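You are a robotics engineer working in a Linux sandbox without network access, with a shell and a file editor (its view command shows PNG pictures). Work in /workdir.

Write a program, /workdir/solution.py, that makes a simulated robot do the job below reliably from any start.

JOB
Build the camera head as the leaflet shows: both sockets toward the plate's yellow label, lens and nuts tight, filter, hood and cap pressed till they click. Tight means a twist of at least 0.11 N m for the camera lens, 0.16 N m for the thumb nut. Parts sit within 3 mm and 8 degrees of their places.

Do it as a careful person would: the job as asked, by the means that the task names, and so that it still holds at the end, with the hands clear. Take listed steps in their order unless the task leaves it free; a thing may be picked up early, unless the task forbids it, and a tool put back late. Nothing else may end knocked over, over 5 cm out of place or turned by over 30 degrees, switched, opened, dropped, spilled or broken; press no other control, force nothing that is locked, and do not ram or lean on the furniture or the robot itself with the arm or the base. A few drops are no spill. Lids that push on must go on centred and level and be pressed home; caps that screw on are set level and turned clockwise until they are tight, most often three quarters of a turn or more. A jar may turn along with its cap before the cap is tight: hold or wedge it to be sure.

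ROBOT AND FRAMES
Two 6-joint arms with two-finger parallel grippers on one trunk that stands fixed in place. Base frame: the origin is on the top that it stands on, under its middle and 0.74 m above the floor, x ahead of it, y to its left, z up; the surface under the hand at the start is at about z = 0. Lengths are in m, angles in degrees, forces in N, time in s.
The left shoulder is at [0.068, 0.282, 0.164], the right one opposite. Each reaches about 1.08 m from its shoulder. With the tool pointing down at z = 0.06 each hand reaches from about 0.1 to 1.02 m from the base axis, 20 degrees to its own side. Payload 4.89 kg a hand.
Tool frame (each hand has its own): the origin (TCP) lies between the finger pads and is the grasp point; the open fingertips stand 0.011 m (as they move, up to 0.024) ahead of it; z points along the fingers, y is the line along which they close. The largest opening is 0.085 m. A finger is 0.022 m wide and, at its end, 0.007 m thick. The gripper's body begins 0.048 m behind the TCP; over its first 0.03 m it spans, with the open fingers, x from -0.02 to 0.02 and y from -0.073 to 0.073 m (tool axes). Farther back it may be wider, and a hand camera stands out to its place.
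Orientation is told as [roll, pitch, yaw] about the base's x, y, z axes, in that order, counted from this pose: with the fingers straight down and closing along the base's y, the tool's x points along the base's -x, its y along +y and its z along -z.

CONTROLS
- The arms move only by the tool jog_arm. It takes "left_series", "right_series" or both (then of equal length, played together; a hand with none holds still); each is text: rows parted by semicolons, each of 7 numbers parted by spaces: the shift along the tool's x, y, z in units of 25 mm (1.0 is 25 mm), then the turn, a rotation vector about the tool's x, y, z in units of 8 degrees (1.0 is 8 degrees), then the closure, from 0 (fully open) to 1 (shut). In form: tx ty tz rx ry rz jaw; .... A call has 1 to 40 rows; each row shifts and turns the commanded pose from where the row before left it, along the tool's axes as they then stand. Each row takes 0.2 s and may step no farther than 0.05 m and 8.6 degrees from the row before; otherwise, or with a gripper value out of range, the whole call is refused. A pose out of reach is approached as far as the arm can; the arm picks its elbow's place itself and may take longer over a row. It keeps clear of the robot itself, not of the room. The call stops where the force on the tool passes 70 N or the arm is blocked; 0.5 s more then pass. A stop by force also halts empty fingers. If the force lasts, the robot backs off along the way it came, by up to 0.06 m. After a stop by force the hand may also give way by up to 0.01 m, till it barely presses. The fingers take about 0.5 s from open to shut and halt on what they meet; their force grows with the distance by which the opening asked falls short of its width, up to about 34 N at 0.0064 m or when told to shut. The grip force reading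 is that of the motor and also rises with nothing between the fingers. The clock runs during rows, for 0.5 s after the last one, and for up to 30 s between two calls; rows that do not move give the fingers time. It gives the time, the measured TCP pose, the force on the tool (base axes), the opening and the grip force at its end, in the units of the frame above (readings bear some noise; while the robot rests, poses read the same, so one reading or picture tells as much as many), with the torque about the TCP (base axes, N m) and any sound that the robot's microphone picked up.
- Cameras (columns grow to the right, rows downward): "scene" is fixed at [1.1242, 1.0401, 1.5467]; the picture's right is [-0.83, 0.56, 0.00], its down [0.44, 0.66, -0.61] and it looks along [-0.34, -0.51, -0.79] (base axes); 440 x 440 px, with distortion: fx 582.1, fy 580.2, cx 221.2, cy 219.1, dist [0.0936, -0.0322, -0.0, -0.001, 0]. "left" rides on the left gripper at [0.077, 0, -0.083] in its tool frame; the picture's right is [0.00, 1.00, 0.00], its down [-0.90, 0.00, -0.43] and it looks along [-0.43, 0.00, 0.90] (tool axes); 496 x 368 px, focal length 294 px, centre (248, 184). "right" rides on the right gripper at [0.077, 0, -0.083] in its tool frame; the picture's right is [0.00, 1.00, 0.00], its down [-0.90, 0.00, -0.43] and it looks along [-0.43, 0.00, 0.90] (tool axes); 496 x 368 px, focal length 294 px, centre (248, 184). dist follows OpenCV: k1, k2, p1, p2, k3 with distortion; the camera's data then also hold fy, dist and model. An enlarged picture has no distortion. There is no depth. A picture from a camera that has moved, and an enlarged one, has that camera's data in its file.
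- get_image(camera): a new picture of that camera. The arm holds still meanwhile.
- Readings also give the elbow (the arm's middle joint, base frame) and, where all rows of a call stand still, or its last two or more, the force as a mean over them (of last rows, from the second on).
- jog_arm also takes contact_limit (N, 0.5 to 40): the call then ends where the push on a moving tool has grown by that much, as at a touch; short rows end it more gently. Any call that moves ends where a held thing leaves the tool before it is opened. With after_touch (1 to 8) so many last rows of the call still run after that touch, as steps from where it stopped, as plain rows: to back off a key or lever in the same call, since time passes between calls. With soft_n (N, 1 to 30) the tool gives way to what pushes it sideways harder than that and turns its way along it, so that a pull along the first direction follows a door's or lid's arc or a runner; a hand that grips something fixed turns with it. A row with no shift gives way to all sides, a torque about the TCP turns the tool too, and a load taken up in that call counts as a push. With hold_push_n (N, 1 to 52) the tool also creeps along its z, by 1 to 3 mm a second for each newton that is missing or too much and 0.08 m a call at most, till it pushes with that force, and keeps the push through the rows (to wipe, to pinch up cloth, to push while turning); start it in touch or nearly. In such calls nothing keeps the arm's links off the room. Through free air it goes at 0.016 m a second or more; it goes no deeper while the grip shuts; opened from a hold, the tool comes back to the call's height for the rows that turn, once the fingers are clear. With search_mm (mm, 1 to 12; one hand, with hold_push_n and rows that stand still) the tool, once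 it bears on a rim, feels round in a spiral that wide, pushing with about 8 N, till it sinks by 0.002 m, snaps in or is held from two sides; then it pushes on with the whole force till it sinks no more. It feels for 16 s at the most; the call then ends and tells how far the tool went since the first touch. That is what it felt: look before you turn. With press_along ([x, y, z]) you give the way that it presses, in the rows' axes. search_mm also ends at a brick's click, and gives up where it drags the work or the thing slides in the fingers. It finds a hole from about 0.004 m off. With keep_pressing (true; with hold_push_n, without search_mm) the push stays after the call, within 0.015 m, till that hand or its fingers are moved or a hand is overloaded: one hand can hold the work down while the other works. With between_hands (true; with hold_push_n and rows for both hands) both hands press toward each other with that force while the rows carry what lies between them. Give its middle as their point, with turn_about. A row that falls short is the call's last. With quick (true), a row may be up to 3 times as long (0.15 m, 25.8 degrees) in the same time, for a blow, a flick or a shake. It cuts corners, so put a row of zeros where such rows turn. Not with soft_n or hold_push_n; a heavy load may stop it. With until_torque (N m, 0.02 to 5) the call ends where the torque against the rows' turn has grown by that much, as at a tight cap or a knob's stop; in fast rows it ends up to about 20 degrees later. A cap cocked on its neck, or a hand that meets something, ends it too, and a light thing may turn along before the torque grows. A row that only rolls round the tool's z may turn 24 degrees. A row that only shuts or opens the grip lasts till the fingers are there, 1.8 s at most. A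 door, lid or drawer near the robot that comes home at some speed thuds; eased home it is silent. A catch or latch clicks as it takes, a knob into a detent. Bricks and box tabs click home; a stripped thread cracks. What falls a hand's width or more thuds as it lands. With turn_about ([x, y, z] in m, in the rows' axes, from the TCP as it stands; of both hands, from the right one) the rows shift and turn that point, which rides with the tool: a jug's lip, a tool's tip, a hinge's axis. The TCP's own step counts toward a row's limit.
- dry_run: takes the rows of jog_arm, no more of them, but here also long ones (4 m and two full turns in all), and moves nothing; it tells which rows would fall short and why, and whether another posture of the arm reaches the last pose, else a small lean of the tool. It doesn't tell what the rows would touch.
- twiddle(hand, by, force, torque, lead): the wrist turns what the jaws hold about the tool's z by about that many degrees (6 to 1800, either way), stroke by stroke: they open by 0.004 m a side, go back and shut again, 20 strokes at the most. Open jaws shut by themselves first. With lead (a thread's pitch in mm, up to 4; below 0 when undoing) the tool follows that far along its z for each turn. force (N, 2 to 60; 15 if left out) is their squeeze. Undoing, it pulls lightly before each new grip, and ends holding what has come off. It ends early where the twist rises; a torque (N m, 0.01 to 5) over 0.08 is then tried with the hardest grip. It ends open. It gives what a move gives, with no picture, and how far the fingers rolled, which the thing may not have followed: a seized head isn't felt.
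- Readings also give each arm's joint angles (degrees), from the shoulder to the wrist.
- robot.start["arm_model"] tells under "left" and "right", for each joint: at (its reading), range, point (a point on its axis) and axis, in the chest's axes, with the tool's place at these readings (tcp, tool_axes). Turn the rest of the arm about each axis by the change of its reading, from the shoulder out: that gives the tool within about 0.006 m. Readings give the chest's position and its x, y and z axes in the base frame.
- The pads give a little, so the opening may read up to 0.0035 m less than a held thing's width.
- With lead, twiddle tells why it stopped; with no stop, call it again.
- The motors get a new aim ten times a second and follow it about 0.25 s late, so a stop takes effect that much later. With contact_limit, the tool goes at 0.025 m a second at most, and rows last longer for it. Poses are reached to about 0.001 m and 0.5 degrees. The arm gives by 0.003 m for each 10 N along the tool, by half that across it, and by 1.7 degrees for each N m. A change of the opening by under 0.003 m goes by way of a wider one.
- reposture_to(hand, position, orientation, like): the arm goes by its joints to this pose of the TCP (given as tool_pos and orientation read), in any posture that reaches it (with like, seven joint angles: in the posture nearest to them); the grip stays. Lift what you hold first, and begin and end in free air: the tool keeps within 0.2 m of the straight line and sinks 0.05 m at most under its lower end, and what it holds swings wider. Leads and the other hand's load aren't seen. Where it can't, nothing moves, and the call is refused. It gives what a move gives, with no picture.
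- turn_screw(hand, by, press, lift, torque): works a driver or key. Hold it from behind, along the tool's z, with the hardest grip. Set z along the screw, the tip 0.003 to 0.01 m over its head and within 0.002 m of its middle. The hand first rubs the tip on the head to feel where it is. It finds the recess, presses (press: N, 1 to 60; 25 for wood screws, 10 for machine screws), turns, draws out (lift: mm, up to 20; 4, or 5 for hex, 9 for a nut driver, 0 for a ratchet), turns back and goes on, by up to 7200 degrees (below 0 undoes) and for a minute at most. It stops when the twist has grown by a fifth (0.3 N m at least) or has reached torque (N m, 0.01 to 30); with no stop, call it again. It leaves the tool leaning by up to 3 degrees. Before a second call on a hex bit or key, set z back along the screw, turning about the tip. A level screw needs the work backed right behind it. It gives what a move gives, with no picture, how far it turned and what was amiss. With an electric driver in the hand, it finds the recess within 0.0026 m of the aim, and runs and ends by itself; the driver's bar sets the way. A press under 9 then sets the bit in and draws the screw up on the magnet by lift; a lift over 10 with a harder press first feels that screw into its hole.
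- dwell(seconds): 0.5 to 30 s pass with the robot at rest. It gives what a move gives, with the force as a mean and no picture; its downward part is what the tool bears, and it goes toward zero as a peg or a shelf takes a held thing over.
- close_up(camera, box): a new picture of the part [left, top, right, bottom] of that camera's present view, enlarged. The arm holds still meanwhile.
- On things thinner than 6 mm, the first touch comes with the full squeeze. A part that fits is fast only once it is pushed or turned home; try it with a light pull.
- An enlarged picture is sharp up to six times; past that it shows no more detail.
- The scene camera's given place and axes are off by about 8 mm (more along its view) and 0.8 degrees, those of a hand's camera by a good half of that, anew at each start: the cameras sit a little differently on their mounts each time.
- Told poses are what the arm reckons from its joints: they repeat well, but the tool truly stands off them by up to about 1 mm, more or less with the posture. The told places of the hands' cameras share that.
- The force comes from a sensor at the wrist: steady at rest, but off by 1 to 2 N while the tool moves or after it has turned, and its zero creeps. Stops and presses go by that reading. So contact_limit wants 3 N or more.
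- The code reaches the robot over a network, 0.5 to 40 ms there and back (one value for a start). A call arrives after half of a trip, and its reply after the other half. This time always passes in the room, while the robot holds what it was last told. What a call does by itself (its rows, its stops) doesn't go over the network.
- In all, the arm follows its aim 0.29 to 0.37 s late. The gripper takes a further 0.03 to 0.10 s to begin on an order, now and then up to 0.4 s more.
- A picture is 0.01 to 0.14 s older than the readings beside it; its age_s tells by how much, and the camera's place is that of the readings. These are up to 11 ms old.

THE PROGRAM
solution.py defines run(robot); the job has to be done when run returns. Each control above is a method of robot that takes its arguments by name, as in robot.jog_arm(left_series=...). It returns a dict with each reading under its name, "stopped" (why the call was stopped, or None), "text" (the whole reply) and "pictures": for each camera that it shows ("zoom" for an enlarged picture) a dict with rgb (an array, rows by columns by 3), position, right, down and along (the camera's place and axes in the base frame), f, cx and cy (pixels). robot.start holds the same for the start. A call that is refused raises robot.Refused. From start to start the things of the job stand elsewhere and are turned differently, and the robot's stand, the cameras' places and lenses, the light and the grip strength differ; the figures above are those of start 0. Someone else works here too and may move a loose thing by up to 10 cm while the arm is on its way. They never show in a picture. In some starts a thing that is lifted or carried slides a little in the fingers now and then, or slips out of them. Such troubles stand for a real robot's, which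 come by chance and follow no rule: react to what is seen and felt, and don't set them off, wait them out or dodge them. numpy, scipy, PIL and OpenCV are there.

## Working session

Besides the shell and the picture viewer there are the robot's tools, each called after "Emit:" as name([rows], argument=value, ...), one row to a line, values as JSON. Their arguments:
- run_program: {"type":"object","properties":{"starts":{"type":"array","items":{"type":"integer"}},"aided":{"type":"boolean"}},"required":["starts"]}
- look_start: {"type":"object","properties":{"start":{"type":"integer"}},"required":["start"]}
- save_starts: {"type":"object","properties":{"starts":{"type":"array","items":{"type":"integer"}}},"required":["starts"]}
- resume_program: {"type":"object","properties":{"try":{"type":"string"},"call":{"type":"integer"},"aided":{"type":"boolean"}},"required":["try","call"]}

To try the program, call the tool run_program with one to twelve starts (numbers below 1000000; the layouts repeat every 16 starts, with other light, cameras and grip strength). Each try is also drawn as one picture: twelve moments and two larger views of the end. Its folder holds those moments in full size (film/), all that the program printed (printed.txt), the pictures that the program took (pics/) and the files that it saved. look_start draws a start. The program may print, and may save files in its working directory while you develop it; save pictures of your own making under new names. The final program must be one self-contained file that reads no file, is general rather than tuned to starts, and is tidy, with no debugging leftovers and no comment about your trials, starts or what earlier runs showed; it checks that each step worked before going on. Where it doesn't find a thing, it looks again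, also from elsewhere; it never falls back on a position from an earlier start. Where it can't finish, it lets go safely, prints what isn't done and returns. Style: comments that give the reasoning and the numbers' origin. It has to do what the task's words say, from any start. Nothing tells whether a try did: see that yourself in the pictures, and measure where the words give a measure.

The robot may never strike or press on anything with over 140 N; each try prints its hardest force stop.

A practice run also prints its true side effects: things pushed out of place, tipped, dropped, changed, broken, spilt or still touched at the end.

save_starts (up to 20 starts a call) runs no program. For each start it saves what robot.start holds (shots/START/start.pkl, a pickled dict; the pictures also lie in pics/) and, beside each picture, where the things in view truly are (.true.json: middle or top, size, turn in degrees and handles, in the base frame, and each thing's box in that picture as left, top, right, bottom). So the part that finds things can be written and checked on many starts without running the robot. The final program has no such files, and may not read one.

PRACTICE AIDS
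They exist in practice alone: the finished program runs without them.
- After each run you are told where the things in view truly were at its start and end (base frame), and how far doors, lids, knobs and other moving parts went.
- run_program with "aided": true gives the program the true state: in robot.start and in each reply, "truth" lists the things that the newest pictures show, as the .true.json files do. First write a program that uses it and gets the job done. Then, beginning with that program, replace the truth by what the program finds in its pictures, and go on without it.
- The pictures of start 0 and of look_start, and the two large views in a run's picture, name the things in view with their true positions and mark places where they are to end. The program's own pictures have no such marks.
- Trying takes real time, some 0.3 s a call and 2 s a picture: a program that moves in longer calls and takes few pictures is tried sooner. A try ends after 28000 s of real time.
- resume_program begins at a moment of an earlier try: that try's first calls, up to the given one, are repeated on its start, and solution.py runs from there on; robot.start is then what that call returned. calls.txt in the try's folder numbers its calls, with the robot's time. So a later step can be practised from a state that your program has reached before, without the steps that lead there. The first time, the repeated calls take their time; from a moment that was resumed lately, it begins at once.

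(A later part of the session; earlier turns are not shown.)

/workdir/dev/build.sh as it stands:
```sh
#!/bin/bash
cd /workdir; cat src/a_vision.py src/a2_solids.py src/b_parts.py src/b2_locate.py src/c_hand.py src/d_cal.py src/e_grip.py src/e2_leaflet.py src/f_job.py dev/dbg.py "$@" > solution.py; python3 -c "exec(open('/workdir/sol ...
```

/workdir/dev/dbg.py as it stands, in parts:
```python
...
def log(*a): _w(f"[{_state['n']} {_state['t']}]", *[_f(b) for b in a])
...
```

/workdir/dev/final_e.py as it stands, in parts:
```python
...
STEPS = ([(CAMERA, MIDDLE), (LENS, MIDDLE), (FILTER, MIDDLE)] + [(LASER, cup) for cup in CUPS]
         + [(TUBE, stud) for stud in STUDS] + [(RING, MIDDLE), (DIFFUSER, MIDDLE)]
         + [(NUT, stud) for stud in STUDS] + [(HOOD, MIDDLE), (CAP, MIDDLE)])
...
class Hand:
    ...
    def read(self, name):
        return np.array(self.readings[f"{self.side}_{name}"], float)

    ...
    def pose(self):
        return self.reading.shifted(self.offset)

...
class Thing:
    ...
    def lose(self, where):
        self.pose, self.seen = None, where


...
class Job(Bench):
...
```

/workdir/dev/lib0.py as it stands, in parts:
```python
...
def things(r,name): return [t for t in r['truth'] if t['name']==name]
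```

```bash
cd /workdir; cat src/f_job.py
```

```text
# ---------------------------------------------------------------- the bench

SURE = 0.6                # quality of a sighting: true parts reach 0.7 or more, look-alikes about 0.5
TOUCH = 5.0               # N: clear of the sensor's 2 N, and half of what pushes a part through the fingers
TRAVEL = 0.2              # m: at this height the empty fingers pass 30 mm over the finished head
BETWEEN = 0.1             # m: the y that parts the two hands' halves of the mat
TABLE_END = 0.7           # m: the x of the table's far edge
NUDGE = 30.0              # mm that an arm may shift the leaflet to reach a part beside it,
MOST_NUDGE = 45.0         # and where there is no other way to it; the job allows 50


@dataclass(eq=False)
class Thing:
    part: Part
    pose: Pose = None         # where it stands upright; None while that is unknown
    seen: np.ndarray = None   # where it was when it got lost
    fitted: bool = False

    def lose(self, where):
        self.pose, self.seen = None, where


class Bench:
    """What is known of the table, and how the hands get about on it, look round and carry things."""

    def __init__(self, robot):
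        readings = dict(robot.start)
        self.left, self.right = Hand(robot, "left", readings), Hand(robot, "right", readings)
        self.plate = Thing(PLATE)
        self.things = [Thing(part) for part, _ in STEPS]
        self.leaflet = self.leaflet_home = None          # its pose now, and before the arms came near it
        self.rack = []                                   # as posts
        self.surveyor = None                             # the hand that measured the plate last
        self.alarmed = False                             # whether the last glance from afar missed the plate
        self.load = self.held = self.carrier = None      # the thing in a hand, its pose there, that hand
        self.least_opening = 0                           # mm; under it the load has left its grip
        self.failed = []                                 # tool poses at which a grip came to nothing

    # ------------------------------------------------------------ getting about

    def known(self, but=None):
        return [t for t in (self.plate, *self.things) if t.pose is not None and t not in (but, self.load)]

    def posts(self, but=None):
        """All that stands on the table, as upright cylinders (x, y, radius, bottom, top; mm)."""
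        posts = [(x, y, solid.radius, z + solid.z0, z + solid.z1) for thing in self.known(but)
                 for solid in thing.part.solids if solid.z1 > solid.z0
                 for x, y, z in [thing.pose(np.r_[solid.at, 0] * MM) / MM]]
        return np.array(posts + self.rack)

    def distances(self, points, posts):
        """How far (mm) each point is from each post and, in the last column, from the leaflet."""
        x, y, z = points.T[..., None] / MM
        beside = np.hypot(x - posts[:, 0], y - posts[:, 1]) - posts[:, 2]
        return np.column_stack([np.maximum(beside, np.maximum(z - posts[:, 4], posts[:, 3] - z)),
                                leaflet_distance(self.leaflet, points)])

    def gaps(self, hand, pose, opening, posts):
        """The gap (mm) between a hand at a pose and each obstacle."""
        return np.minimum(self.distances(pose(hull(opening)), posts).min(0),
                          self.distances(hand.housings(pose), posts).min(0) - HOUSING / MM)

    def spares_leaflet(self, hand, pose, limit=NUDGE):
        return nudge(self.leaflet_home, hand, pose) < limit

    def bother(self, hand, pose):
        """A cost, like crowding(), for any touch of the upper arm on the leaflet; steep past NUDGE."""
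        past = nudge(self.leaflet_home, hand, pose) - NUDGE
        return max(0, 3 + nudge(self.leaflet, hand, pose)) / 4 + (30 + 3 * past if past > 0 else 0)

    def viewing(self, hand, pose, point):
        """A viewing pose, leaned about the point that it looks at as far as keeps the arm off the leaflet."""
        best = np.inf, None
        for degrees, bearing in grid(span(0, 40, 5), span(0, 315, 45)):
            if degrees < best[0]:
                leaned = Pose(point, turn(heading(bearing) * np.radians(degrees))) @ Pose(-point) @ pose
                if hand.reaches(leaned):
                    best = min(best, (degrees + 8 * self.bother(hand, leaned), leaned), key=lambda option: option[0])
        return best[1]

    def other(self, hand):
        return self.right if hand is self.left else self.left

    def nearer(self, place):
        return self.left if place[1] > BETWEEN else self.right

    def travel(self, hand, goal, jaw=None):
        """Up, across and down; a load passes 20 mm over the studs and the hood."""
        level, here = TRAVEL, hand.pose
        if hand is self.carrier:
            points = self.held(cloud(self.load.part, 3)[0])
            hangs = -min((points @ pose.R[2]).min() for pose in (here, goal))
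            level = max((max(STUD_TOP, self.load.part.entry) + 20) * MM + hangs, 0.17)
        path = [pose.shifted(UP * max(0, level - pose.p[2])) for pose in (here, goal)]
        stopped = hand.move(*path, goal, step=0.03, jaw=jaw)
        self.check_load()
        if stopped:
            raise Setback(f"the {hand.side} arm was stopped: {stopped}")
        hand.mend_aim()

    def park(self, hand):
        """High over the leaflet's end: out of the other arm's way, turned inward, with the plate in view."""
        rest = tool([0.3, 0.25 * hand.sign, 0.6], -35 if hand is self.left else 55)
        if np.linalg.norm(hand.pose.p - rest.p) > 0.01:
            self.travel(hand, rest, jaw=0)

    def use(self, hand):
        self.park(self.other(hand))
        return hand

    def overlooks(self, first):
        """Takes the hands in turn to one place after another, and yields each with a wide view from there."""
        for x, aside, z in ((0.49, 0.33, 0.5), (0.6, 0.12, 0.42), (0.42, 0.2, 0.42), (0.42, 0.48, 0.42)):
            for hand in (first, self.other(first)):
                y = BETWEEN + aside * hand.sign
                self.travel(self.use(hand), self.viewing(hand, vantage(x, y, z), np.array([x, y, 0])), jaw=0)
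                yield hand, hand.look()

    # ------------------------------------------------------------ the first look round

    def prepare(self):
        self.leaflet_home = self.view_leaflet()
        self.find_plate()
        for hand in (self.right, self.left):
            for _ in range(3):
                self.travel(self.use(hand), tool(self.plate.pose.p + [0, 0.07 * hand.sign, TRAVEL]), jaw=0)
                plate = calibrate(hand, self.plate.pose)
                if plate is not None:
                    break
                self.find_plate()
            else:
                raise Setback(f"the {hand.side} camera's pictures do not agree on the plate")
            self.plate.pose = plate
        self.leaflet_home = self.view_leaflet()      # once more, now that the camera's true place is known
        for hand, view in self.overlooks(self.right):      # a fingertip may hide a part in the first views
            hand.overview = hand.overview or view
            self.spot_parts(hand, view)
            if self.left.overview and all(thing.pose for thing in self.things):
                break
        tubes = sorted((t.pose.p[:2] / MM for t in self.known() if t.part is TUBE), key=lambda place: place[1])
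        if tubes:       # their rack is a bar 36 mm wide with a short peg for each
            bar = [tubes[0] + t * (tubes[-1] - tubes[0]) for t in span(-0.1, 1.1, 0.1)]
            self.rack = [(*place, 3.5, 0, 32) for place in tubes] + [(*place, 20, 0, TUBE.stand) for place in bar]

    def spot_parts(self, hand, view):
        """Seeks the parts that stand upright in a wide view, and proves each in a close one."""
        # The nuts have no colour to tell them by, so they come last, when all else is accounted for.
        for part in sorted({part for part, _ in STEPS}, key=lambda part: (part is NUT, -part.radius, part.name)):
            lost = [t for t in self.things if t.part is part and t.pose is None]
            under = view.camera.p * [1, 1, 0] + part.stand * MM * UP
            around = np.array([(part.radius + 25) * MM * heading(a) for a in range(0, 360, 10)])
            tries = len(lost) + 3
            for score, place in search(view, part.zones, under, (0.25, 0.4), max(1, part.radius / 25) * MM):
                free = all(np.linalg.norm((t.pose.p - place)[:2]) / MM > 0.7 * t.part.radius + part.radius
                           for t in self.known())
                on_mat = view.sample("mat", place * [1, 1, 0] + around).mean() > 0.35
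                if lost and tries and score > 0.55 and free and on_mat:
                    tries -= 1
                    pose, quality = sight(hand.look_at(part, upright(place), 40), part, place, 0.015)
                    log("spot", part.name, score, pose, quality)
                    if quality > SURE:
                        lost.pop(0).pose = pose

    def view_leaflet(self):
        """Measures the leaflet with the camera turned back toward the robot and the upper arm steep."""
        for hand, y in ((self.right, 0), (self.left, 0.15), (self.right, -0.1)):
            self.travel(self.use(hand), tool([0.45, y, 0.42], -165 * hand.sign), jaw=0)
            pose, share = sight_leaflet(hand.look())
            log("leaflet", pose, share)
            if share > 0.6:
                self.leaflet = pose
                return pose
        raise Setback("the leaflet is nowhere to be seen")

    # ------------------------------------------------------------ the plate

    def find_plate(self):
        for hand, view in self.overlooks(self.right):
            for _, place in search(view, PLATE.zones, view.camera.p * [1, 1, 0], (0.25, 0.4), 3 * MM)[:2]:
                pose, quality = sight(hand.look_at(PLATE, upright(place), 40), PLATE, place, 0.015)
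                log("find plate", pose, quality)
                if quality > 0.45:
                    return self.move_plate(pose)
        raise Setback("the plate is nowhere to be seen")

    def move_plate(self, pose):
        pose = upright(pose.p * [1, 1, 0], pose.yaw)
        for thing in self.things:
            if thing.fitted:
                thing.pose = pose @ self.plate.pose.inv() @ thing.pose
        self.plate.pose = pose

    def view_plate(self, hand):
        """Measures the plate from beside the label, where no fitted part hides it."""
        for _ in range(3):
            plate = self.plate.pose
            self.travel(self.use(hand), tool(plate([0.06, 0, TRAVEL + 0.02]), plate.yaw - 90 * hand.sign), jaw=0)
            # The plate lies loose, so it turns along a little when a thread comes tight.
            pose, share = settle(hand.look_at(PLATE, plate, 10), PLATE, plate, half=4.5, swing=45)
            log("plate", pose, share)
            if share > 0.35:      # the finished head leaves half of the outline in sight
                self.surveyor = hand
                return self.move_plate(pose)
            self.find_plate()
        raise Setback("the plate cannot be measured")

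    def watch_plate(self, hand):
        """The resting hand checks that nobody has moved the plate while `hand` was on its way.

        From 0.7 m off it errs by up to 6 mm, and the other arm may block its view. An alarm has the
        plate measured from close by, so a second alarm right after that is not believed.
        """
        view = self.other(hand).look_at(PLATE, self.plate.pose, 10)
        pose, share = settle(view, PLATE, self.plate.pose, half=7)
        log("watch", pose, share, np.linalg.norm(pose.p - self.plate.pose.p) / MM)
        self.alarmed = not self.alarmed and (share < 0.12 or np.linalg.norm(pose.p - self.plate.pose.p) > 10 * MM)
        if self.alarmed:
            self.surveyor = None
            raise Setback("the plate is not where it was")

    # ------------------------------------------------------------ lost parts

    def hide_things(self, view, things):
        hide(view, np.vstack([thing.pose(cloud(thing.part, 3)[0]) for thing in things]), 2.4)

    def mask(self, view, things):
        """The view with these things, the leaflet and the hand's own fingers left out."""
        self.hide_things(view, things)
        y, up = grid(fill(-HALF_SHEET, HALF_SHEET, 8), fill(0, 1, 0.03)).T
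        for top in (0, SHEET_TOP):      # the stand's floor and the sheet
            hide(view, self.leaflet(np.column_stack([-4 - SHEET_BACK * up, y, top * up]) * MM), 7)
        fingers = hull(85)[(np.abs(hull(85)[:, 1]) > 0.04) & (hull(85)[:, 2] > -0.05)]
        hide(view, (view.told @ HAND_CAMERA.inv())(fingers), 6)
        return view

    def examine(self, part, place):
        """Looks at a place from three sides for a part in any pose: (pose, quality)."""
        hand, posts = self.use(self.nearer(place)), self.posts()
        inward = (self.plate.pose.p - place) * [1, 1, 0]
        poses = [self.viewing(hand, tool(place - back * heading(yaw) + UP * (TRAVEL - place[2] / 2), yaw), place)
                 for yaw in range(0, 360, 20) for back in (0.07, 0, -0.07)]
        poses = [pose for pose in poses
                 if pose and self.spares_leaflet(hand, pose) and self.gaps(hand, pose, 85, posts).min() > 12]

        def merit(pose):
            """Far from the eyes already chosen, but not where the head may block the view."""
            eye = pose(HAND_CAMERA.p)
            across = max(0, (eye - place) @ inward / (inward @ inward + 1e-6)) * (np.linalg.norm(inward) < 0.13)
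            return min(np.linalg.norm(eye - other) for other in eyes) - 0.1 * across

        eyes, chosen, views = [place + 0.27 * UP], [], []
        while poses and len(chosen) < 3:
            chosen.append(max(poses, key=merit))
            eyes = [pose(HAND_CAMERA.p) for pose in chosen]
        # On top of the head the part is seen against the fitted ones, so only its own kind is masked there.
        things = [t for t in self.known() if place[2] < 0.05 or t.part is part or t is self.plate]
        for pose in sorted(chosen, key=hand.wrist):
            self.travel(hand, pose, jaw=0)
            views.append(self.mask(hand.look(place, part.size + 60), things))
        found = locate(views, part, place) if views else (None, 0)
        log("examine", part.name, place / MM, *found)
        return found

    def find(self, thing):
        """The pose of a lost thing, however it lies."""
        part, seen = thing.part, self.plate.pose.p if thing.seen is None else thing.seen
        best, tried, doubtful = (None, SURE - 0.1), [], []
        circles = [(*self.plate.pose.p[:2] / MM, PLATE.radius)] + [post[:3] for post in self.rack]
        self.view_leaflet()
        for n, (_, view) in enumerate(self.overlooks(self.nearer(seen))):
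            # Plate and rack look like parts themselves, so they wait till both hands have searched the open mat.
            places, more = suspects(self.mask(view, self.known()), part, seen, circles)
< truncated lines 275-474 >
...e.pose @ upright(spot + part.seat * MM * UP, yaw)
                for yaw in np.arange(0, 360, part.period if part.marks else 5)]

    def ease(self, hand, pose, part, posts):
        """How good a tool pose is: room round the hand counts most, then the shorter turn of the wrist."""
        if not hand.reaches(pose):
            return -np.inf
        return -(crowding(self.gaps(hand, pose, part.width + GAP, posts)) + self.bother(hand, pose)
                 + abs(hand.wrist(pose) - hand.wrist(hand.pose)) / 200)

    def posts_round(self, spot):
        """The posts but for those on a seat's own axis, which pass between the fingers."""
        posts = self.posts()
        return posts[np.linalg.norm(posts[:, :2] - self.plate.pose(spot)[:2] / MM, axis=1) > 5]

    def fetch(self, thing, spot):
        """Takes an upright thing in the grip that suits both where it stands and where it goes."""
        part = thing.part
        hand = self.use(self.nearer(thing.pose.p))
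        if hand is not self.surveyor:       # the two arms' frames differ by up to 1 mm, more than some seats allow
            self.view_plate(hand)
        opening, posts = part.width + GAP, self.posts(but=thing)

        def merit(grip):
            ease = self.ease(hand, thing.pose @ grip, part, posts)
            if part.marks:      # its turn in the fingers decides how the hand must stand over the plate
                around = self.posts_round(spot)
                ease += max(self.ease(hand, seat @ grip, part, around) for seat in self.seats(part, spot))
            return ease

        grip, known = max(grips(part), key=merit), thing.pose
        log("fetch", part.name, thing.pose, "yaw", tool_yaw(thing.pose @ grip), "merit", merit(grip), "clear", self.gaps(hand, thing.pose @ grip, opening, posts).min())
        self.travel(hand, (known @ grip).shifted(0.06 * UP), jaw=closure(opening))
        thing.lose(known.p)
        pose, quality = sight(hand.look_at(part, known), part, known.p, 0.01, known.yaw)
        log("sight", pose, quality)
        if quality < SURE - 0.1:
            raise Setback(f"the {part.name} is not where it was")
        if abs(wrap(pose.yaw - known.yaw)) > 45:      # from afar, two of the camera's sides may be hidden
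            thing.pose = pose
            raise Setback(f"the {part.name} is turned otherwise than it seemed")
        goal = pose @ grip if part.marks else upright(pose.p, known.yaw) @ grip
        hand.move(goal.shifted((part.height - part.tips + 12) * MM * UP), step=0.02)
        if hand.move(goal, step=0.004, contact_limit=TOUCH):
            raise Setback(f"the fingers met something over the {part.name}")
        hand.still(2, jaw=SHUT)
        pose, share = settle(hand.look_at(part, pose), part, pose)
        log("gripped", pose, share)
        if abs(hand.opening - part.width) > 3 or share < 0.25:
            hand.still(jaw=closure(opening))
            raise Setback(f"the {part.name} did not come between the fingers")
        self.take(hand, thing, hand.pose.inv() @ pose)
        return hand

    def look_at_load(self):
        self.check_load()
        held = measure_hold(self.carrier, self.load.part, self.held)
        if held is None:
            raise Setback(f"the {self.load.part.name} lies askew in the fingers")
        self.held = held

    def foot(self):
        """The height of the load's foot, in mm."""
        return (self.carrier.pose @ self.held).p[2] / MM

    def insert(self, hand, spot):
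        """Brings the load onto its seat, or onto the start of its thread or catch. Returns the seat."""
        part, posts = self.load.part, self.posts_round(spot)

        def merit(seat):
            pose = seat @ self.held.inv()
            if part.torque:     # the first stroke must be long enough to catch the thread
                return -abs(hand.wrist(pose) - (WRIST_END - 15))
            return self.ease(hand, pose, part, posts)

        seat = max(self.seats(part, spot), key=merit)
        if part.marks and self.gaps(hand, seat @ self.held.inv(), part.width + GAP, posts).min() < 1:
            raise Setback(f"the {part.name} must be taken anew, as in this grip the hand would meet a stud")
        log("insert", part.name, seat, "yaw", tool_yaw(seat @ self.held.inv()), "merit", merit(seat), "clear", self.gaps(hand, seat @ self.held.inv(), part.width + GAP, posts).min())

        def over(foot, aside=MIDDLE):
            return (seat @ self.held.inv()).shifted((foot - part.seat) * MM * UP + aside)

        self.travel(hand, over(max(STUD_TOP, part.entry) + 20))
        self.watch_plate(hand)
        hand.move(over(part.entry + 18), step=0.02)
        # Should it land on the rim, it tries the aim once more and then six places 1.2 mm round it.
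        for aside in [MIDDLE, MIDDLE] + [1.2 * MM * heading(a) for a in (0, 180, 60, 240, 120, 300)]:
            self.look_at_load()
            hand.mend_aim()
            hand.move(over(part.entry + 5, aside), step=0.004)
            if (self.ease_on if part.rim else self.lower)(hand, over, aside):
                return seat
            hand.move(over(part.entry + 12), step=0.006)
        self.surveyor = None
        raise Setback(f"the {part.name} does not go onto its seat")

    def lower(self, hand, over, aside):
        """Lowers the load by touch; tells whether it went in."""
        part = self.load.part
        past_rim = max(part.seat - 2, part.entry - 8)
        stopped = hand.move(over(past_rim, aside), step=0.002, contact_limit=TOUCH)
        self.check_load()
        log("lower", self.foot())
        if part.torque:
            self.look_at_load()
            return bool(stopped) and self.foot() < part.entry + 2
        # Once past the rim the seat guides it; the hand yields to a sideways push by the arm's 0.15 mm a newton.
        for _ in range(4):
            if stopped:
                if self.foot() > part.seat + 1.5:
                    self.look_at_load()
                if self.foot() < part.seat + 1.5:
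                    return True
                if self.foot() > part.entry - 2:
                    return False
                aside = aside + 0.15 * MM * hand.read("ft_force") * [1, 1, 0]
            if self.foot() > part.seat + 12:
                stopped = hand.move(over(part.seat + 6, aside), step=0.005, contact_limit=TOUCH + 2)
                if stopped:
                    continue
            stopped = hand.move(over(part.seat - 2, aside), step=0.002, contact_limit=TOUCH + 2) or "at the end"
            self.check_load()
            log("lowered", self.foot())
        return self.foot() < part.seat + 3

    def ease_on(self, hand, over, aside):
        """Lowers a load that clicks on to just past the rim; tells whether it got there.

        It is to be let go before it clicks: after that, 2 mm of the hand's sway undo the catches under it.
        """
        entry = self.load.part.entry
        hand.move(over(entry + 2, aside), step=0.002)
        free = hand.read("ft_force")[2]
        for depth in (1, 2.4):      # on the rim the force grows by 2 N a millimetre; in free air it scatters by 1 N
            hand.move(over(entry - depth, aside), step=0.002)
            self.check_load()
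            log("ease", depth, self.foot(), hand.read("ft_force")[2] - free)
            if hand.read("ft_force")[2] - free > 2.2:
                return False
        return True

    def start_thread(self, hand, seat):
        """Catches the thread with one long stroke round the part's own axis, pressing about 2 N."""
        start, axis = hand.aim.shifted(hand.offset), Pose(seat.p)
        stroke = hand.wrist(start) + WRIST_END - 10
        hand.move(*[(axis @ upright(MIDDLE, -a) @ axis.inv() @ start).shifted(-(0.6 + PITCH * a / 360) * MM * UP)
                    for a in np.linspace(0, stroke, int(stroke / 7.8) + 2)[1:]])
        self.check_load()

    def tighten(self, hand, part, foot):
        """Lets twiddle run a part down whose foot is at a point on its thread, and pull it tight."""
        goal = tool(foot + (part.tips + tip_ahead(part.width)) * MM * UP, tool_yaw(hand.pose))
        if hand.move(goal, step=0.004, contact_limit=2 * TOUCH):
            raise Setback(f"the fingers met something over the {part.name}")
        torque = 1.33 * part.torque       # a third more than asked allows for the sensor
        for _ in range(3):
            stopped = hand.call("twiddle", hand=hand.side, by=1200, force=20, torque=torque, lead=PITCH)["stopped"]
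            hand.jaw, hand.aim = closure(hand.opening), hand.reading
            if stopped:
                break
        if "torque asked" not in (stopped or ""):
            raise Setback(f"the {part.name} did not come tight: {stopped}")

    def clicked(self):
        """Whether this step's catch has taken, and those under it still hold."""
        return self.left.catches + self.right.catches > sum(t.fitted for t in self.things if t.part.rim)

    def press(self, hand, part, seat):
        """Presses on the part's rim with both fingertips until it clicks.

        The stiffest catch, the cap's, takes about 11 N, and the weaker ones under it may let go from
        15 N on. So the force grows in small steps, set by depth: arm and head give 0.5 mm a newton.
        """
        pose = tool(seat.p + (part.height + tip_ahead(part.rim)) * MM * UP, tool_yaw(hand.pose))
        hand.move(pose.shifted(0.02 * UP), step=0.02)
        hand.still(jaw=closure(part.rim))
        hand.move(pose.shifted(0.008 * UP), step=0.006)
        for force in (6, 10, 12, 14, 16, 20, 26):
            hand.move(pose.shifted((1 - 0.5 * force) * MM * UP), step=0.002, contact_limit=force + TOUCH)
            log("press", force, (hand.pose.p - pose.p) / MM, self.clicked())
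            hand.move(pose.shifted(0.004 * UP), step=0.003)      # held off centre, a catch takes only when let go
            if self.clicked():
                break

    def sitting(self, hand, part, spot):
        """Looks whether a part sits on its seat's axis, at whatever height: its pose, or None."""
        self.view_plate(hand)
        seat = self.seats(part, spot)[0]
        view = hand.look_at(part, seat)
        guess = seat
        for shifts in (grid([0], [0], span(-3, 20, 0.5)), grid(*[span(-1.5, 1.5, 0.5)] * 2, [0])):      # height, play
            poses = [guess.shifted(shift * MM) for shift in shifts]
            guess = poses[scan(view, part.outline, poses, 0.5).argmax()]
        spread = (0.4, 0.4, 2, 0.3, 0.3, 2 if part.marks else 0.01)
        needed = 0.4 if part in (LASER, HOOD) else 0.55       # cup and ring light hide much of these two
        for start in (guess, seat):      # the coarse scan may take a neighbouring edge for the part's own
            pose, share = fit_pose([view], part.outline, start, spread, (1, 0.5, 0.4))
            log("sitting", part.name, (pose.p - seat.p) / MM, wrap(pose.yaw - seat.yaw), share)
            centred = np.linalg.norm((pose.p - seat.p)[:2]) < 2.5 * MM
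            if share > needed and centred and (part is not CAMERA or socket_sign(view, pose) > 0):
                return pose

    def fit(self, thing, spot):
        """One try at a step; it takes the thing up from wherever the last try left it."""
        part, hand, pose = thing.part, self.surveyor or self.right, None
        if thing.pose and not self.takes(part, thing.pose):      # a leaning grip must first bring it nearer
            thing.lose(thing.pose.p)
        if thing.pose is None and thing.seen is not None:      # the plate may have shifted, or the thing be on its seat
            self.view_plate(hand)
            if np.linalg.norm((thing.seen - self.plate.pose(spot))[:2]) < 0.06:
                pose = self.sitting(hand, part, spot)
        if pose is None:
            if thing.pose is None:
                self.stand_up(thing)
            hand = self.fetch(thing, spot)
            pose = self.insert(hand, spot)
            if part.torque:
                self.start_thread(hand, pose)
                pose = pose.shifted((min(self.foot(), part.entry - 1) - part.seat) * MM * UP)
            self.let_go()
        elif part.torque or part.rim:
            grip = max(grips(part), key=lambda grip: self.ease(hand, pose @ grip, part, self.posts_round(spot)))
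            self.travel(hand, (pose @ grip).shifted(0.04 * UP), jaw=closure(part.width + GAP))
        if part.torque:
            self.tighten(hand, part, pose.p)
        if part.rim and not self.clicked():
            self.press(hand, part, self.seats(part, spot)[0])
        self.rise(hand)
        pose = self.sitting(hand, part, spot)
        seat = self.seats(part, spot)[0]
        if pose is None:
            raise Setback(f"the {part.name} is not on its seat")
        if part.rim and not self.clicked():
            thing.pose = pose
            raise Setback(f"the {part.name} did not click, or a catch under it has let go")
        if pose.p[2] - seat.p[2] > 2.5 * MM or part.marks and abs(wrap(pose.yaw - seat.yaw)) > 20:
            thing.pose = None if part.torque or part.rim else pose      # a loose part is lifted and set anew
            raise Setback(f"the {part.name} does not sit right")
        thing.pose, thing.fitted = seat, True

    def clear_hands(self):
        """Sets down what is held and takes both hands away; a slip on the way only empties the hand sooner."""
        for _ in range(3):
            try:
                if self.load:
                    self.unload()
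                for hand in sorted((self.left, self.right), key=lambda hand: hand.pose.p[2]):
                    self.park(hand)
                return
            except Setback as setback:
                print(f"While clearing the hands, {setback}.")

    def due(self):
        """The index of the next step, or None. A step whose catch was heard to let go is due again."""
        caught = [t for t in self.things if t.fitted and t.part.rim]
        if caught and self.left.catches + self.right.catches < len(caught):
            caught[-1].fitted = False
            caught[-1].lose(caught[-1].pose.p)
        return next((n for n, thing in enumerate(self.things) if not thing.fitted), None)

    def build(self):
        tries = [0] * len(STEPS)
        while (n := self.due()) is not None:
            if tries[n] == TRIES:
                raise Setback(f"step {n + 1} failed {TRIES} times")
            tries[n] += 1
            try:
                self.fit(self.things[n], STEPS[n][1])
            except Setback as setback:
                log("SETBACK", setback)
                print(f"Step {n + 1}: {setback}.")
                self.clear_hands()


def run(robot):
    job = Job(robot)
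    try:
        job.prepare()
        job.build()
        print("The camera head is built.")
    except Setback as setback:
        print(f"Gave up: {setback}. Not fitted: {', '.join(t.part.name for t in job.things if not t.fitted)}.")
    job.clear_hands()
```

```bash
cd /workdir; sed -n 275,476p src/f_job.py; cat dev/dbg.py; grep -l "STEPS" dev/y*.py dev/z*.py dev/x*.py; grep -n "STEPS" -A8 src/b_parts.py | head -30
```

```text
            doubtful = sorted(doubtful + more, key=lambda place: np.linalg.norm(place - seen))
            if n == 1 and self.things[0].fitted:      # it may also have come to rest on the head
                top = max(t.pose.p[2] + t.part.height * MM for t in self.things if t.fitted)
                doubtful += [self.plate.pose(at + top * UP) for at in [MIDDLE] + [0.75 * stud for stud in STUDS]]
            if n % 2:
                places, doubtful = places + doubtful, []
            while places:
                place = places.pop(0)
                if all(np.linalg.norm(place - other) > 0.02 for other in tried):
                    tried.append(place)
                    pose, quality = self.examine(part, place)
                    if quality > SURE + 0.05:
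                        return pose
                    if quality > SURE - 0.2:      # it may have lain at the pictures' edge
                        places.insert(0, pose(part.middle))
                    best = max(best, (pose, quality), key=lambda found: found[1])
        if best[0] is None:
            raise Setback(f"the {part.name} is nowhere to be seen")
        return best[0]

    def takes(self, part, pose):
        """The upright grips on a standing part that the arm can get to."""
        hand = self.nearer(pose.p)
        return [goal for grip in grips(part) if hand.reaches(goal := pose @ grip) and self.spares_leaflet(hand, goal)]

    def stand_up(self, thing):
        """Finds a lost thing and handles it until it stands upright where the fingers can take it."""
        part, pose = thing.part, self.find(thing)
        for _ in range(5):
            hand, posts = self.nearer(pose.p), self.posts()
            stand = min((0, part.stand), key=lambda z: abs(pose.p[2] / MM - z))
            standing = upright(pose.p * [1, 1, 0] + stand * MM * UP, pose.yaw)
            if pose.tilt < 5 and np.linalg.norm(standing.p - pose.p) < 3 * MM and any(
                    self.gaps(hand, goal, part.width + GAP, posts).min() > 5 for goal in self.takes(part, standing)):
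                thing.pose = standing
                return
            thing.lose(pose(part.middle))
            self.regrip(thing, pose)
            self.view_leaflet()
            pose, quality = self.examine(part, thing.seen)
            if quality < SURE - 0.1:
                pose = self.find(thing)
        raise Setback(f"the {part.name} will not stand upright")

    def way_in(self, hand, goal, opening, posts):
        """The direction from which the fingers can come to a pose, and the cost of that way; or None."""
        failed = any(np.allclose(goal.R, other.R, atol=0.3) and np.allclose(goal.p, other.p, atol=0.01)
                     for other in self.failed)
        if failed or not hand.reaches(goal, 160) or not self.spares_leaflet(hand, goal, MOST_NUDGE):
            return None
        near = self.gaps(hand, goal, opening, posts)
        solid = posts * [1, 1, 1, 0, 1]       # what overhangs is in the way from above
        for back in (UP, -goal.R[:, 2]) if near.min() > 1 else ():
            coming = goal if back is UP else goal.shifted(0.05 * back)
            gap = np.minimum(near, self.gaps(hand, coming, opening, solid))
            if gap.min() > 1:
                return back, crowding(gap) + self.bother(hand, goal)

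    def regrip(self, thing, pose):
        """Takes a thing that lies askew or is hard to get at, and sets it on the open mat, nearer to upright."""
        part, posts, plan = thing.part, self.posts(), (-np.inf,)
        opening = part.width + GAP + 2
        hands = [hand for hand in (self.left, self.right) if (pose.p[1] - BETWEEN) * hand.sign > -0.08]
        for merit, grip, rest in regrips(part, pose):
            if merit < plan[0]:
                break
            for hand in hands if not in_the_way(part, grip) else ():
                way = self.way_in(hand, pose @ grip, opening, posts)
                if way and merit - way[1] > plan[0] and (room := self.room(hand, part, rest, grip, pose.p)):
                    plan = merit - way[1], hand, grip, way[0], room
        if len(plan) == 1:
            return self.shove(part, pose, hands)
        _, hand, grip, back, room = plan
        goal = pose @ grip
        log("regrip", part.name, plan[0], hand.side, "lean", 180 - goal.tilt, 180 - room.tilt, "tilt", pose.tilt, (room @ grip.inv()).tilt, "room", room.p / MM, "wrist", hand.wrist(goal), hand.wrist(room))
        self.failed.append(goal)
        self.travel(self.use(hand), goal.shifted(0.06 * back), jaw=closure(opening))
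        if hand.move(goal, step=0.004, contact_limit=TOUCH):      # at the very end this is the table
            hand.move(hand.pose.shifted(MM * back))
        taken = np.linalg.norm(hand.pose.p - goal.p) < 5 * MM
        if taken:
            hand.still(2, jaw=SHUT)
            taken = abs(hand.opening - part.width) < 4
        if taken:
            self.take(hand, thing, grip.inv())
            caught = hand.move(goal.shifted(0.06 * back), step=0.006, contact_limit=12)
            self.check_load()
            if not caught:
                self.failed.pop()
                return self.put_down(room)
            hand.move(goal, step=0.004, contact_limit=TOUCH)
            self.let_go()
        hand.still(jaw=closure(opening))
        hand.move(goal.shifted(0.06 * back), step=0.02)
        raise Setback(f"the {part.name} could not be taken up")

    def shove(self, part, pose, hands):
        """Pushes a part that the fingers cannot get round by 40 mm toward the open."""
        posts, points, plan = self.posts(), pose(cloud(part, 3)[0]), (-np.inf,)
        for ahead, start in shoves(part, pose):
            # It may slide along what it touches, but not run into it, nor toward the table's edge.
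            way = np.array([self.distances(points + s * MM * ahead, posts).min(0) for s in (0, 8, 20, 40)])
            deeper = np.maximum(0, np.minimum(way[0], 0) - way)
            merit = np.minimum(way[-1], 30).sum() - 10 * deeper.sum()
            if merit < plan[0] or deeper.max() > 8 or ahead[0] > 0 and pose.p[0] > TABLE_END - 0.08:
                continue
            for hand in hands:
                ways = [self.way_in(hand, start.shifted(s * MM * ahead), 0, posts) for s in (0, 20, 40)]
                if all(ways):
                    plan = max(plan, (merit - ways[0][1], hand, start, ahead, ways[0][0]), key=lambda p: p[0])
        if len(plan) == 1:
            raise Setback(f"the fingers cannot get at the {part.name}")
        _, hand, start, ahead, back = plan
        log("shove", part.name, hand.side, start, ahead)
        self.failed.append(start)
        self.travel(self.use(hand), start.shifted(0.06 * back), jaw=SHUT)
        if not hand.move(start, step=0.004, contact_limit=TOUCH):
            hand.move(start.shifted(0.042 * ahead), step=0.003, contact_limit=TOUCH)
            hand.move(hand.pose.shifted(-0.004 * ahead))
        hand.move(hand.pose.shifted(0.06 * back), step=0.02)

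    # ------------------------------------------------------------ carrying

    def take(self, hand, thing, held):
        self.load, self.held, self.carrier = thing, held, hand
        self.least_opening = thing.part.width - 4       # the pads give by up to 3.5 mm

    def check_load(self):
        thing, hand = self.load, self.carrier
        if thing and hand.opening < self.least_opening:
            hand.still(3)
            # Close to other things the fingers may have shut on one of them, such as the stud under a spacer.
            if hand.opening > 3 and self.gaps(hand, hand.pose, hand.opening, self.posts()).min() > 3:
                self.least_opening = 3
                raise Setback(f"the {thing.part.name} has swung round in the fingers")
            self.let_go()
            raise Setback(f"the {thing.part.name} slipped out of the fingers")

    def let_go(self):
        # Inside the ring light there is room for only 5 mm before the finger meets the filter.
        hand, thing = self.carrier, self.load
        thing.lose((hand.pose @ self.held)(thing.part.middle))
        self.load = self.held = self.carrier = None
        hand.still(jaw=closure(thing.part.width + (4 if thing.part.by_wall else GAP)))

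    def rise(self, hand):
        hand.move(hand.pose.shifted(max(0.02, TRAVEL - hand.pose.p[2]) * UP), step=0.02)

    def room(self, hand, part, rest, grip, near):
        """A tool pose that sets a part down as `rest` on bare mat, far from other things and the edge; or None."""
        posts, view = self.posts(), hand.overview
        spots = grid(span(0.38, 0.58, 0.025), BETWEEN + hand.sign * span(0.1, 0.6, 0.025), [0])
        around = spots[:, None] + [r * heading(a) for r in (0.03, 0.06, 0.09) for a in range(0, 360, 30)]
        uv = view.pixels(around)
        masked = (np.abs(uv - view.centre) < view.centre).all(-1) & ~view.inside(uv)
        bare = np.maximum(view.sample("mat", around), masked)
        free = (np.linalg.norm(spots[:, None, :2] / MM - posts[:, :2], axis=2) - posts[:, 2]).min(1)
        # The leaflet's end may come forward by twice the shift of its middle.
        free = np.minimum(free, leaflet_distance(self.leaflet_home, spots) - 2 * NUDGE) - part.size / 2
        merit = np.minimum(free, 110) - 50 * np.linalg.norm(spots - near, axis=1) - 500 * (1 - bare.mean(1))
        merit -= [12 * self.bother(hand, tool(spot + 0.02 * UP)) for spot in spots]
        centred = Pose(-rest(part.middle) * [1, 1, 0]) @ rest @ grip
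        for spot in spots[np.argsort(-merit)][free[np.argsort(-merit)] > 15][:8]:
            poses = [upright(spot, yaw) @ centred for yaw in range(0, 360, 15)]
            poses = [pose for pose in poses if hand.reaches(pose, 150) and self.spares_leaflet(hand, pose)]
            # With the wrist a quarter turn round, the next grip is in its range from either side.
            for pose in sorted(poses, key=lambda pose: abs(abs(hand.wrist(pose)) - 70) / 20 + self.bother(hand, pose)):
                if self.gaps(hand, pose, part.width + GAP, posts).min() > 10:
                    return pose

    def put_down(self, goal):
        """Sets the load on the mat by touch, with the tool at about this pose."""
        hand = self.carrier
        self.travel(hand, goal.shifted(0.03 * UP))
        hand.move(goal.shifted(-0.008 * UP), step=0.002, contact_limit=TOUCH - 1)
        self.let_go()
        self.rise(hand)

    def unload(self):
        """Sets the load down as it hangs."""
        self.check_load()
        hand, part = self.carrier, self.load.part
        R = (hand.pose @ self.held).R
        rest = Pose(-UP * (cloud(part, 3)[0] @ R[2]).min(), R)
        room = self.room(hand, part, rest, self.held.inv(), hand.pose.p)
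        if room is None:
            raise Setback(f"there is no room to set the {part.name} down")
        self.put_down(room)


# ---------------------------------------------------------------- the job

PITCH = 1.0               # mm a turn, of both threads
TRIES = 6                 # for each step


class Job(Bench):
    def seats(self, part, spot):
        """The poses in which a part may sit: any turn if it is round, else as its symmetry allows."""
        return [self.plate.pose @ upright(spot + part.seat * MM * UP, yaw)
                for yaw in np.arange(0, 360, part.period if part.marks else 5)]



def _f(a):
    if isinstance(a, Pose):
        return f"<{(a.p/MM).round(1).tolist()} r{Rotation.from_matrix(a.R).as_rotvec(degrees=True).round(1).tolist()}>"
    if isinstance(a, np.ndarray): return str(a.round(2).tolist())
    if isinstance(a, (float, np.floating)): return f"{a:.2f}"
    if isinstance(a, (list, tuple)): return "(" + " ".join(_f(b) for b in a) + ")"
    return str(a)
_state = {"n": 0, "t": 0}
def _w(*a):
    with open("log.txt", "a") as f: print(*a, file=f)
def log(*a): _w(f"[{_state['n']} {_state['t']}]", *[_f(b) for b in a])
_call = Hand.call
def call(self, control, **arguments):
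    r = _call(self, control, **arguments)
    _state["n"] += 1; _state["t"] = r.get("t", _state["t"])
    if "truth" in r: _state["truth"] = r["truth"]
    extra = [l for l in r["text"].split("\n") if l.startswith(("heard", "stopped", "fingers", "row", "note", "fell"))]
    if control not in ("get_image", "close_up"):
        opt = {k: v for k, v in arguments.items() if not k.endswith("series")}
        p = self.pose
        _w(f"    ({_state['n']} {r['t']}) {self.side[0]} {control[:3]}{opt if opt else ''} p={_f((p.p/MM).round(1))} o={_f(self.read('orientation'))} F={_f(self.read('ft_force'))} w={self.opening:.1f}", " | ".join(e[:110] for e in extra), r["text"].replace("\n"," ")[:0] if control!="twiddle" else "T="+_f(self.read("torque")))
    return r
Hand.call = call
dev/z0.py
dev/z2lib.py
dev/z3.py
dev/x22.py
dev/x8.py
dev/x9.py
138:STEPS = ([(CAMERA, MIDDLE), (LENS, MIDDLE), (FILTER, MIDDLE)] + [(LASER, cup) for cup in CUPS]
139-         + [(TUBE, stud) for stud in STUDS] + [(RING, MIDDLE), (DIFFUSER, MIDDLE)]
140-         + [(NUT, stud) for stud in STUDS] + [(HOOD, MIDDLE), (CAP, MIDDLE)])
141-
142-
143-def settle(view, part, guess, half=3.0, swing=0):
144-    """Fits an upright part within `half` mm and `swing` degrees of a guess: (pose, share of its outline)."""
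145-    def centred(pose):
146-        poses = [pose.shifted([x * MM, y * MM, 0]) for x, y in grid(*[span(-half, half, 0.75)] * 2)]
```

```bash
cd /workdir; cat > dev/z6.py <<'EOF'


def due(self):
    caught = [t for t in self.things if t.fitted and t.part.rim]
    if caught and self.left.catches + self.right.catches < len(caught):
        log("POP", caught[-1].part.name)
        caught[-1].fitted = False
        caught[-1].lose(caught[-1].pose.p)
    return next((n for n in (0, 1, 2, 13, 14) if not self.things[n].fitted), None)
Job.due = due
EOF
python3 - <<'EOF'
import re
exec(open('/workdir/dev/final_e.py').read())
print([(n,p.name) for n,(p,_) in enumerate(STEPS)])
EOF
dev/build.sh dev/z6.py; cat src/c_hand.py | sed -n 60,194p
```

```text
[(0, 'camera'), (1, 'lens'), (2, 'filter'), (3, 'laser'), (4, 'laser'), (5, 'spacer'), (6, 'spacer'), (7, 'spacer'), (8, 'ring light'), (9, 'diffuser'), (10, 'nut'), (11, 'nut'), (12, 'nut'), (13, 'hood'), (14, 'cap')]
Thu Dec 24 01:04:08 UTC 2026
    def read(self, name):
        return np.array(self.readings[f"{self.side}_{name}"], float)

    def call(self, control, **arguments):
        try:
            reply = getattr(self.robot, control)(**arguments)
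        except self.robot.Refused as refusal:
            raise Setback(f"{control} was refused: {refusal}") from refusal
        self.readings.update(reply)
        heard = "".join(line for line in reply["text"].splitlines() if line.startswith("heard"))
        self.catches += heard.count("snap") - heard.count("pop")
        return reply

    @property
    def reading(self):
        R = Rotation.from_euler("xyz", self.read("orientation"), degrees=True).as_matrix()
        return Pose(self.read("tool_pos"), R @ FINGERS_DOWN)

    @property
    def offset(self):
        """The pictures place the tool up to 1 mm off the readings; all planning is done in their frame."""
        return np.median(self.offsets[-9:], 0) if self.offsets else np.zeros(3)

    @property
    def pose(self):
        return self.reading.shifted(self.offset)

    @property
    def opening(self):
        return float(self.read("opening")) / MM

    def azimuth(self, pose):
        """The heading of the arm's plane at a tool pose."""
        dx, dy, _ = pose(WRIST) - self.shoulder
        return np.degrees(np.arctan2(dy, dx) + self.sign * np.arcsin(min(1, ASIDE / np.hypot(dx, dy))))

    def link(self, pose):
        """The direction of the link between the first two wrist joints; it shrinks toward a singular pose."""
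        return np.cross(pose.R[:, 2], heading(self.azimuth(pose) + 90))

    def wrist(self, pose):
        """The last joint's angle at a pose, counter-clockwise from above."""
        x, y, _ = self.link(pose) @ pose.R
        return np.degrees(np.arctan2(-y, -x))

    def housings(self, pose):
        """The middles of the wrist joints' housings, from the tool to the forearm's end."""
        link = self.link(pose)
        bend = pose(WRIST) - WRIST_LINK * link / np.linalg.norm(link)
        return np.array([pose(WRIST), bend, bend + self.sign * ASIDE * heading(self.azimuth(pose) + 90)])

    def upper_arm(self, pose):
        """The upper arm's root and its direction."""
        azimuth, across = self.azimuth(pose), self.housings(pose)[2] - self.shoulder
        length = np.linalg.norm(across)
        rise = (np.arctan2(across[2], across @ heading(azimuth))
                + np.arccos(min(1, (UPPER_ARM ** 2 + length ** 2 - FOREARM ** 2) / (2 * UPPER_ARM * length))))
        return (self.shoulder - self.sign * ASIDE * heading(azimuth + 90),
                np.cos(rise) * heading(azimuth) + np.sin(rise) * UP)

    def reaches(self, pose, wrist=WRIST_END - 5):
        """Whether the arm gets there clear of its limits, of singular poses and of the table."""
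        housings = self.housings(pose)
        return (abs(self.wrist(pose)) < wrist and np.linalg.norm(self.link(pose)) > 0.45
                and 0.22 < np.linalg.norm(housings[2] - self.shoulder) < 0.79 and housings[:, 2].min() > HOUSING + 0.01)

    def rows(self, start, goal, step, jaw):
        """Rows along the straight line, turning the way that the wrist's range allows.

        Lean and yaw change each on its own, so that the wrist does not swing out on the way.
        """
        roll = tool_yaw(goal) - tool_yaw(start)
        needed = self.wrist(goal) + self.azimuth(goal) - self.wrist(start) - self.azimuth(start)
        roll += 360 * round((needed - roll) / 360)
        lean, level = tool_lean(start), tool(start.p, tool_yaw(start))
        tip = tool_lean(goal) - lean
        # The two turns' axes may be 30 degrees from square, which adds to a row's turn.
        angles = abs(roll), np.degrees(np.linalg.norm(tip))
        degrees = np.hypot(*angles) + 0.25 * min(angles)
        n = int(max(np.linalg.norm(goal.p - start.p) / step, degrees / 8)) + 1
        poses = [Pose(start.p + (goal.p - start.p) * t, turn(lean + tip * t) @ spin(roll * t) @ level.R)
                 for t in np.linspace(0, 1, n + 1)]
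        steps = [a.inv() @ b for a, b in zip(poses, poses[1:])]
        return [[*(d.p / 0.025), *(Rotation.from_matrix(d.R).as_rotvec(degrees=True) / 8), jaw] for d in steps]

    def jog(self, rows, **options):
        """Plays rows; returns why they were stopped, or None."""
        for first in range(0, len(rows), 40):
            some = rows[first:first + 40]
            text = ";".join(" ".join(f"{v:.5f}" for v in row) for row in some)
            stopped = self.call("jog_arm", **{f"{self.side}_series": text}, **options)["stopped"]
            start, self.jaw = self.aim, some[-1][6]
            for row in some:
                self.aim = self.aim @ Pose(np.multiply(row[:3], 0.025), turn(np.radians(row[3:6]) * 8))
            if stopped and "contact_limit" in options:      # the aim stays on its line, as far as the tool got
                way = self.aim.p - start.p
                self.aim = self.aim.shifted(way * ((self.reading.p - self.aim.p) @ way) / (way @ way))
            elif stopped:
                self.aim = self.reading
            if stopped:
                return stopped

    def mend_aim(self):
        """In free air the tool scatters by 0.2 mm round its aim, so each reading mends a part of the estimate."""
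        miss = np.r_[self.reading.p - self.aim.p, Rotation.from_matrix(self.reading.R @ self.aim.R.T).as_rotvec()]
        self.aim = self.aim.nudged(miss * (0.3 if np.linalg.norm(miss[:3]) < 2 * MM else 1))

    def move(self, *goals, step=0.04, jaw=None, **options):
        """Goes through the goals in straight lines; the fingers go to `jaw` once the first goal is passed."""
        path = [self.aim.shifted(self.offset), *goals]
        jaws = [self.jaw] + [self.jaw if jaw is None else jaw] * len(goals)
        return self.jog([row for a, b, jaw in zip(path, goals, jaws) for row in self.rows(a, b, step, jaw)], **options)

    def still(self, n=1, jaw=None, **options):
        return self.jog([[0] * 6 + [self.jaw if jaw is None else jaw]] * n, **options)

    def look(self, at=None, size=None):
        """A picture from this hand; with `at`, enlarged to show about `size` (mm) round that point."""
        if at is None:
            picture = self.call("get_image", camera=self.side)["pictures"][self.side]
            self.focal, self.size = picture["f"], np.array(picture["rgb"].shape[1::-1])
        else:
            d = (self.pose @ HAND_CAMERA @ self.mount).inv()(at)
            half = self.size / 2 / np.clip(self.size[1] * np.linalg.norm(d) / (self.focal * size * MM), 1.05, 6)
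            middle = np.clip(self.size / 2 + self.focal * d[:2] / d[2], half, self.size - half)
            box = [int(round(v)) for v in (*(middle - half), *(middle + half))]
            picture = self.call("close_up", camera=self.side, box=box)["pictures"]["zoom"]
        gains = mat_balance(picture["rgb"])
        self.gains = self.gains if gains is None else gains
        view = View(picture, self.gains, self.mount)
        self.offsets.append((view.told @ HAND_CAMERA.inv()).p - self.read("tool_pos"))
        return view

    def look_at(self, part, pose, margin=22):
        return self.look(pose(UP * 0.6 * part.height * MM), 2 * part.radius + part.height / 2 + margin)
```

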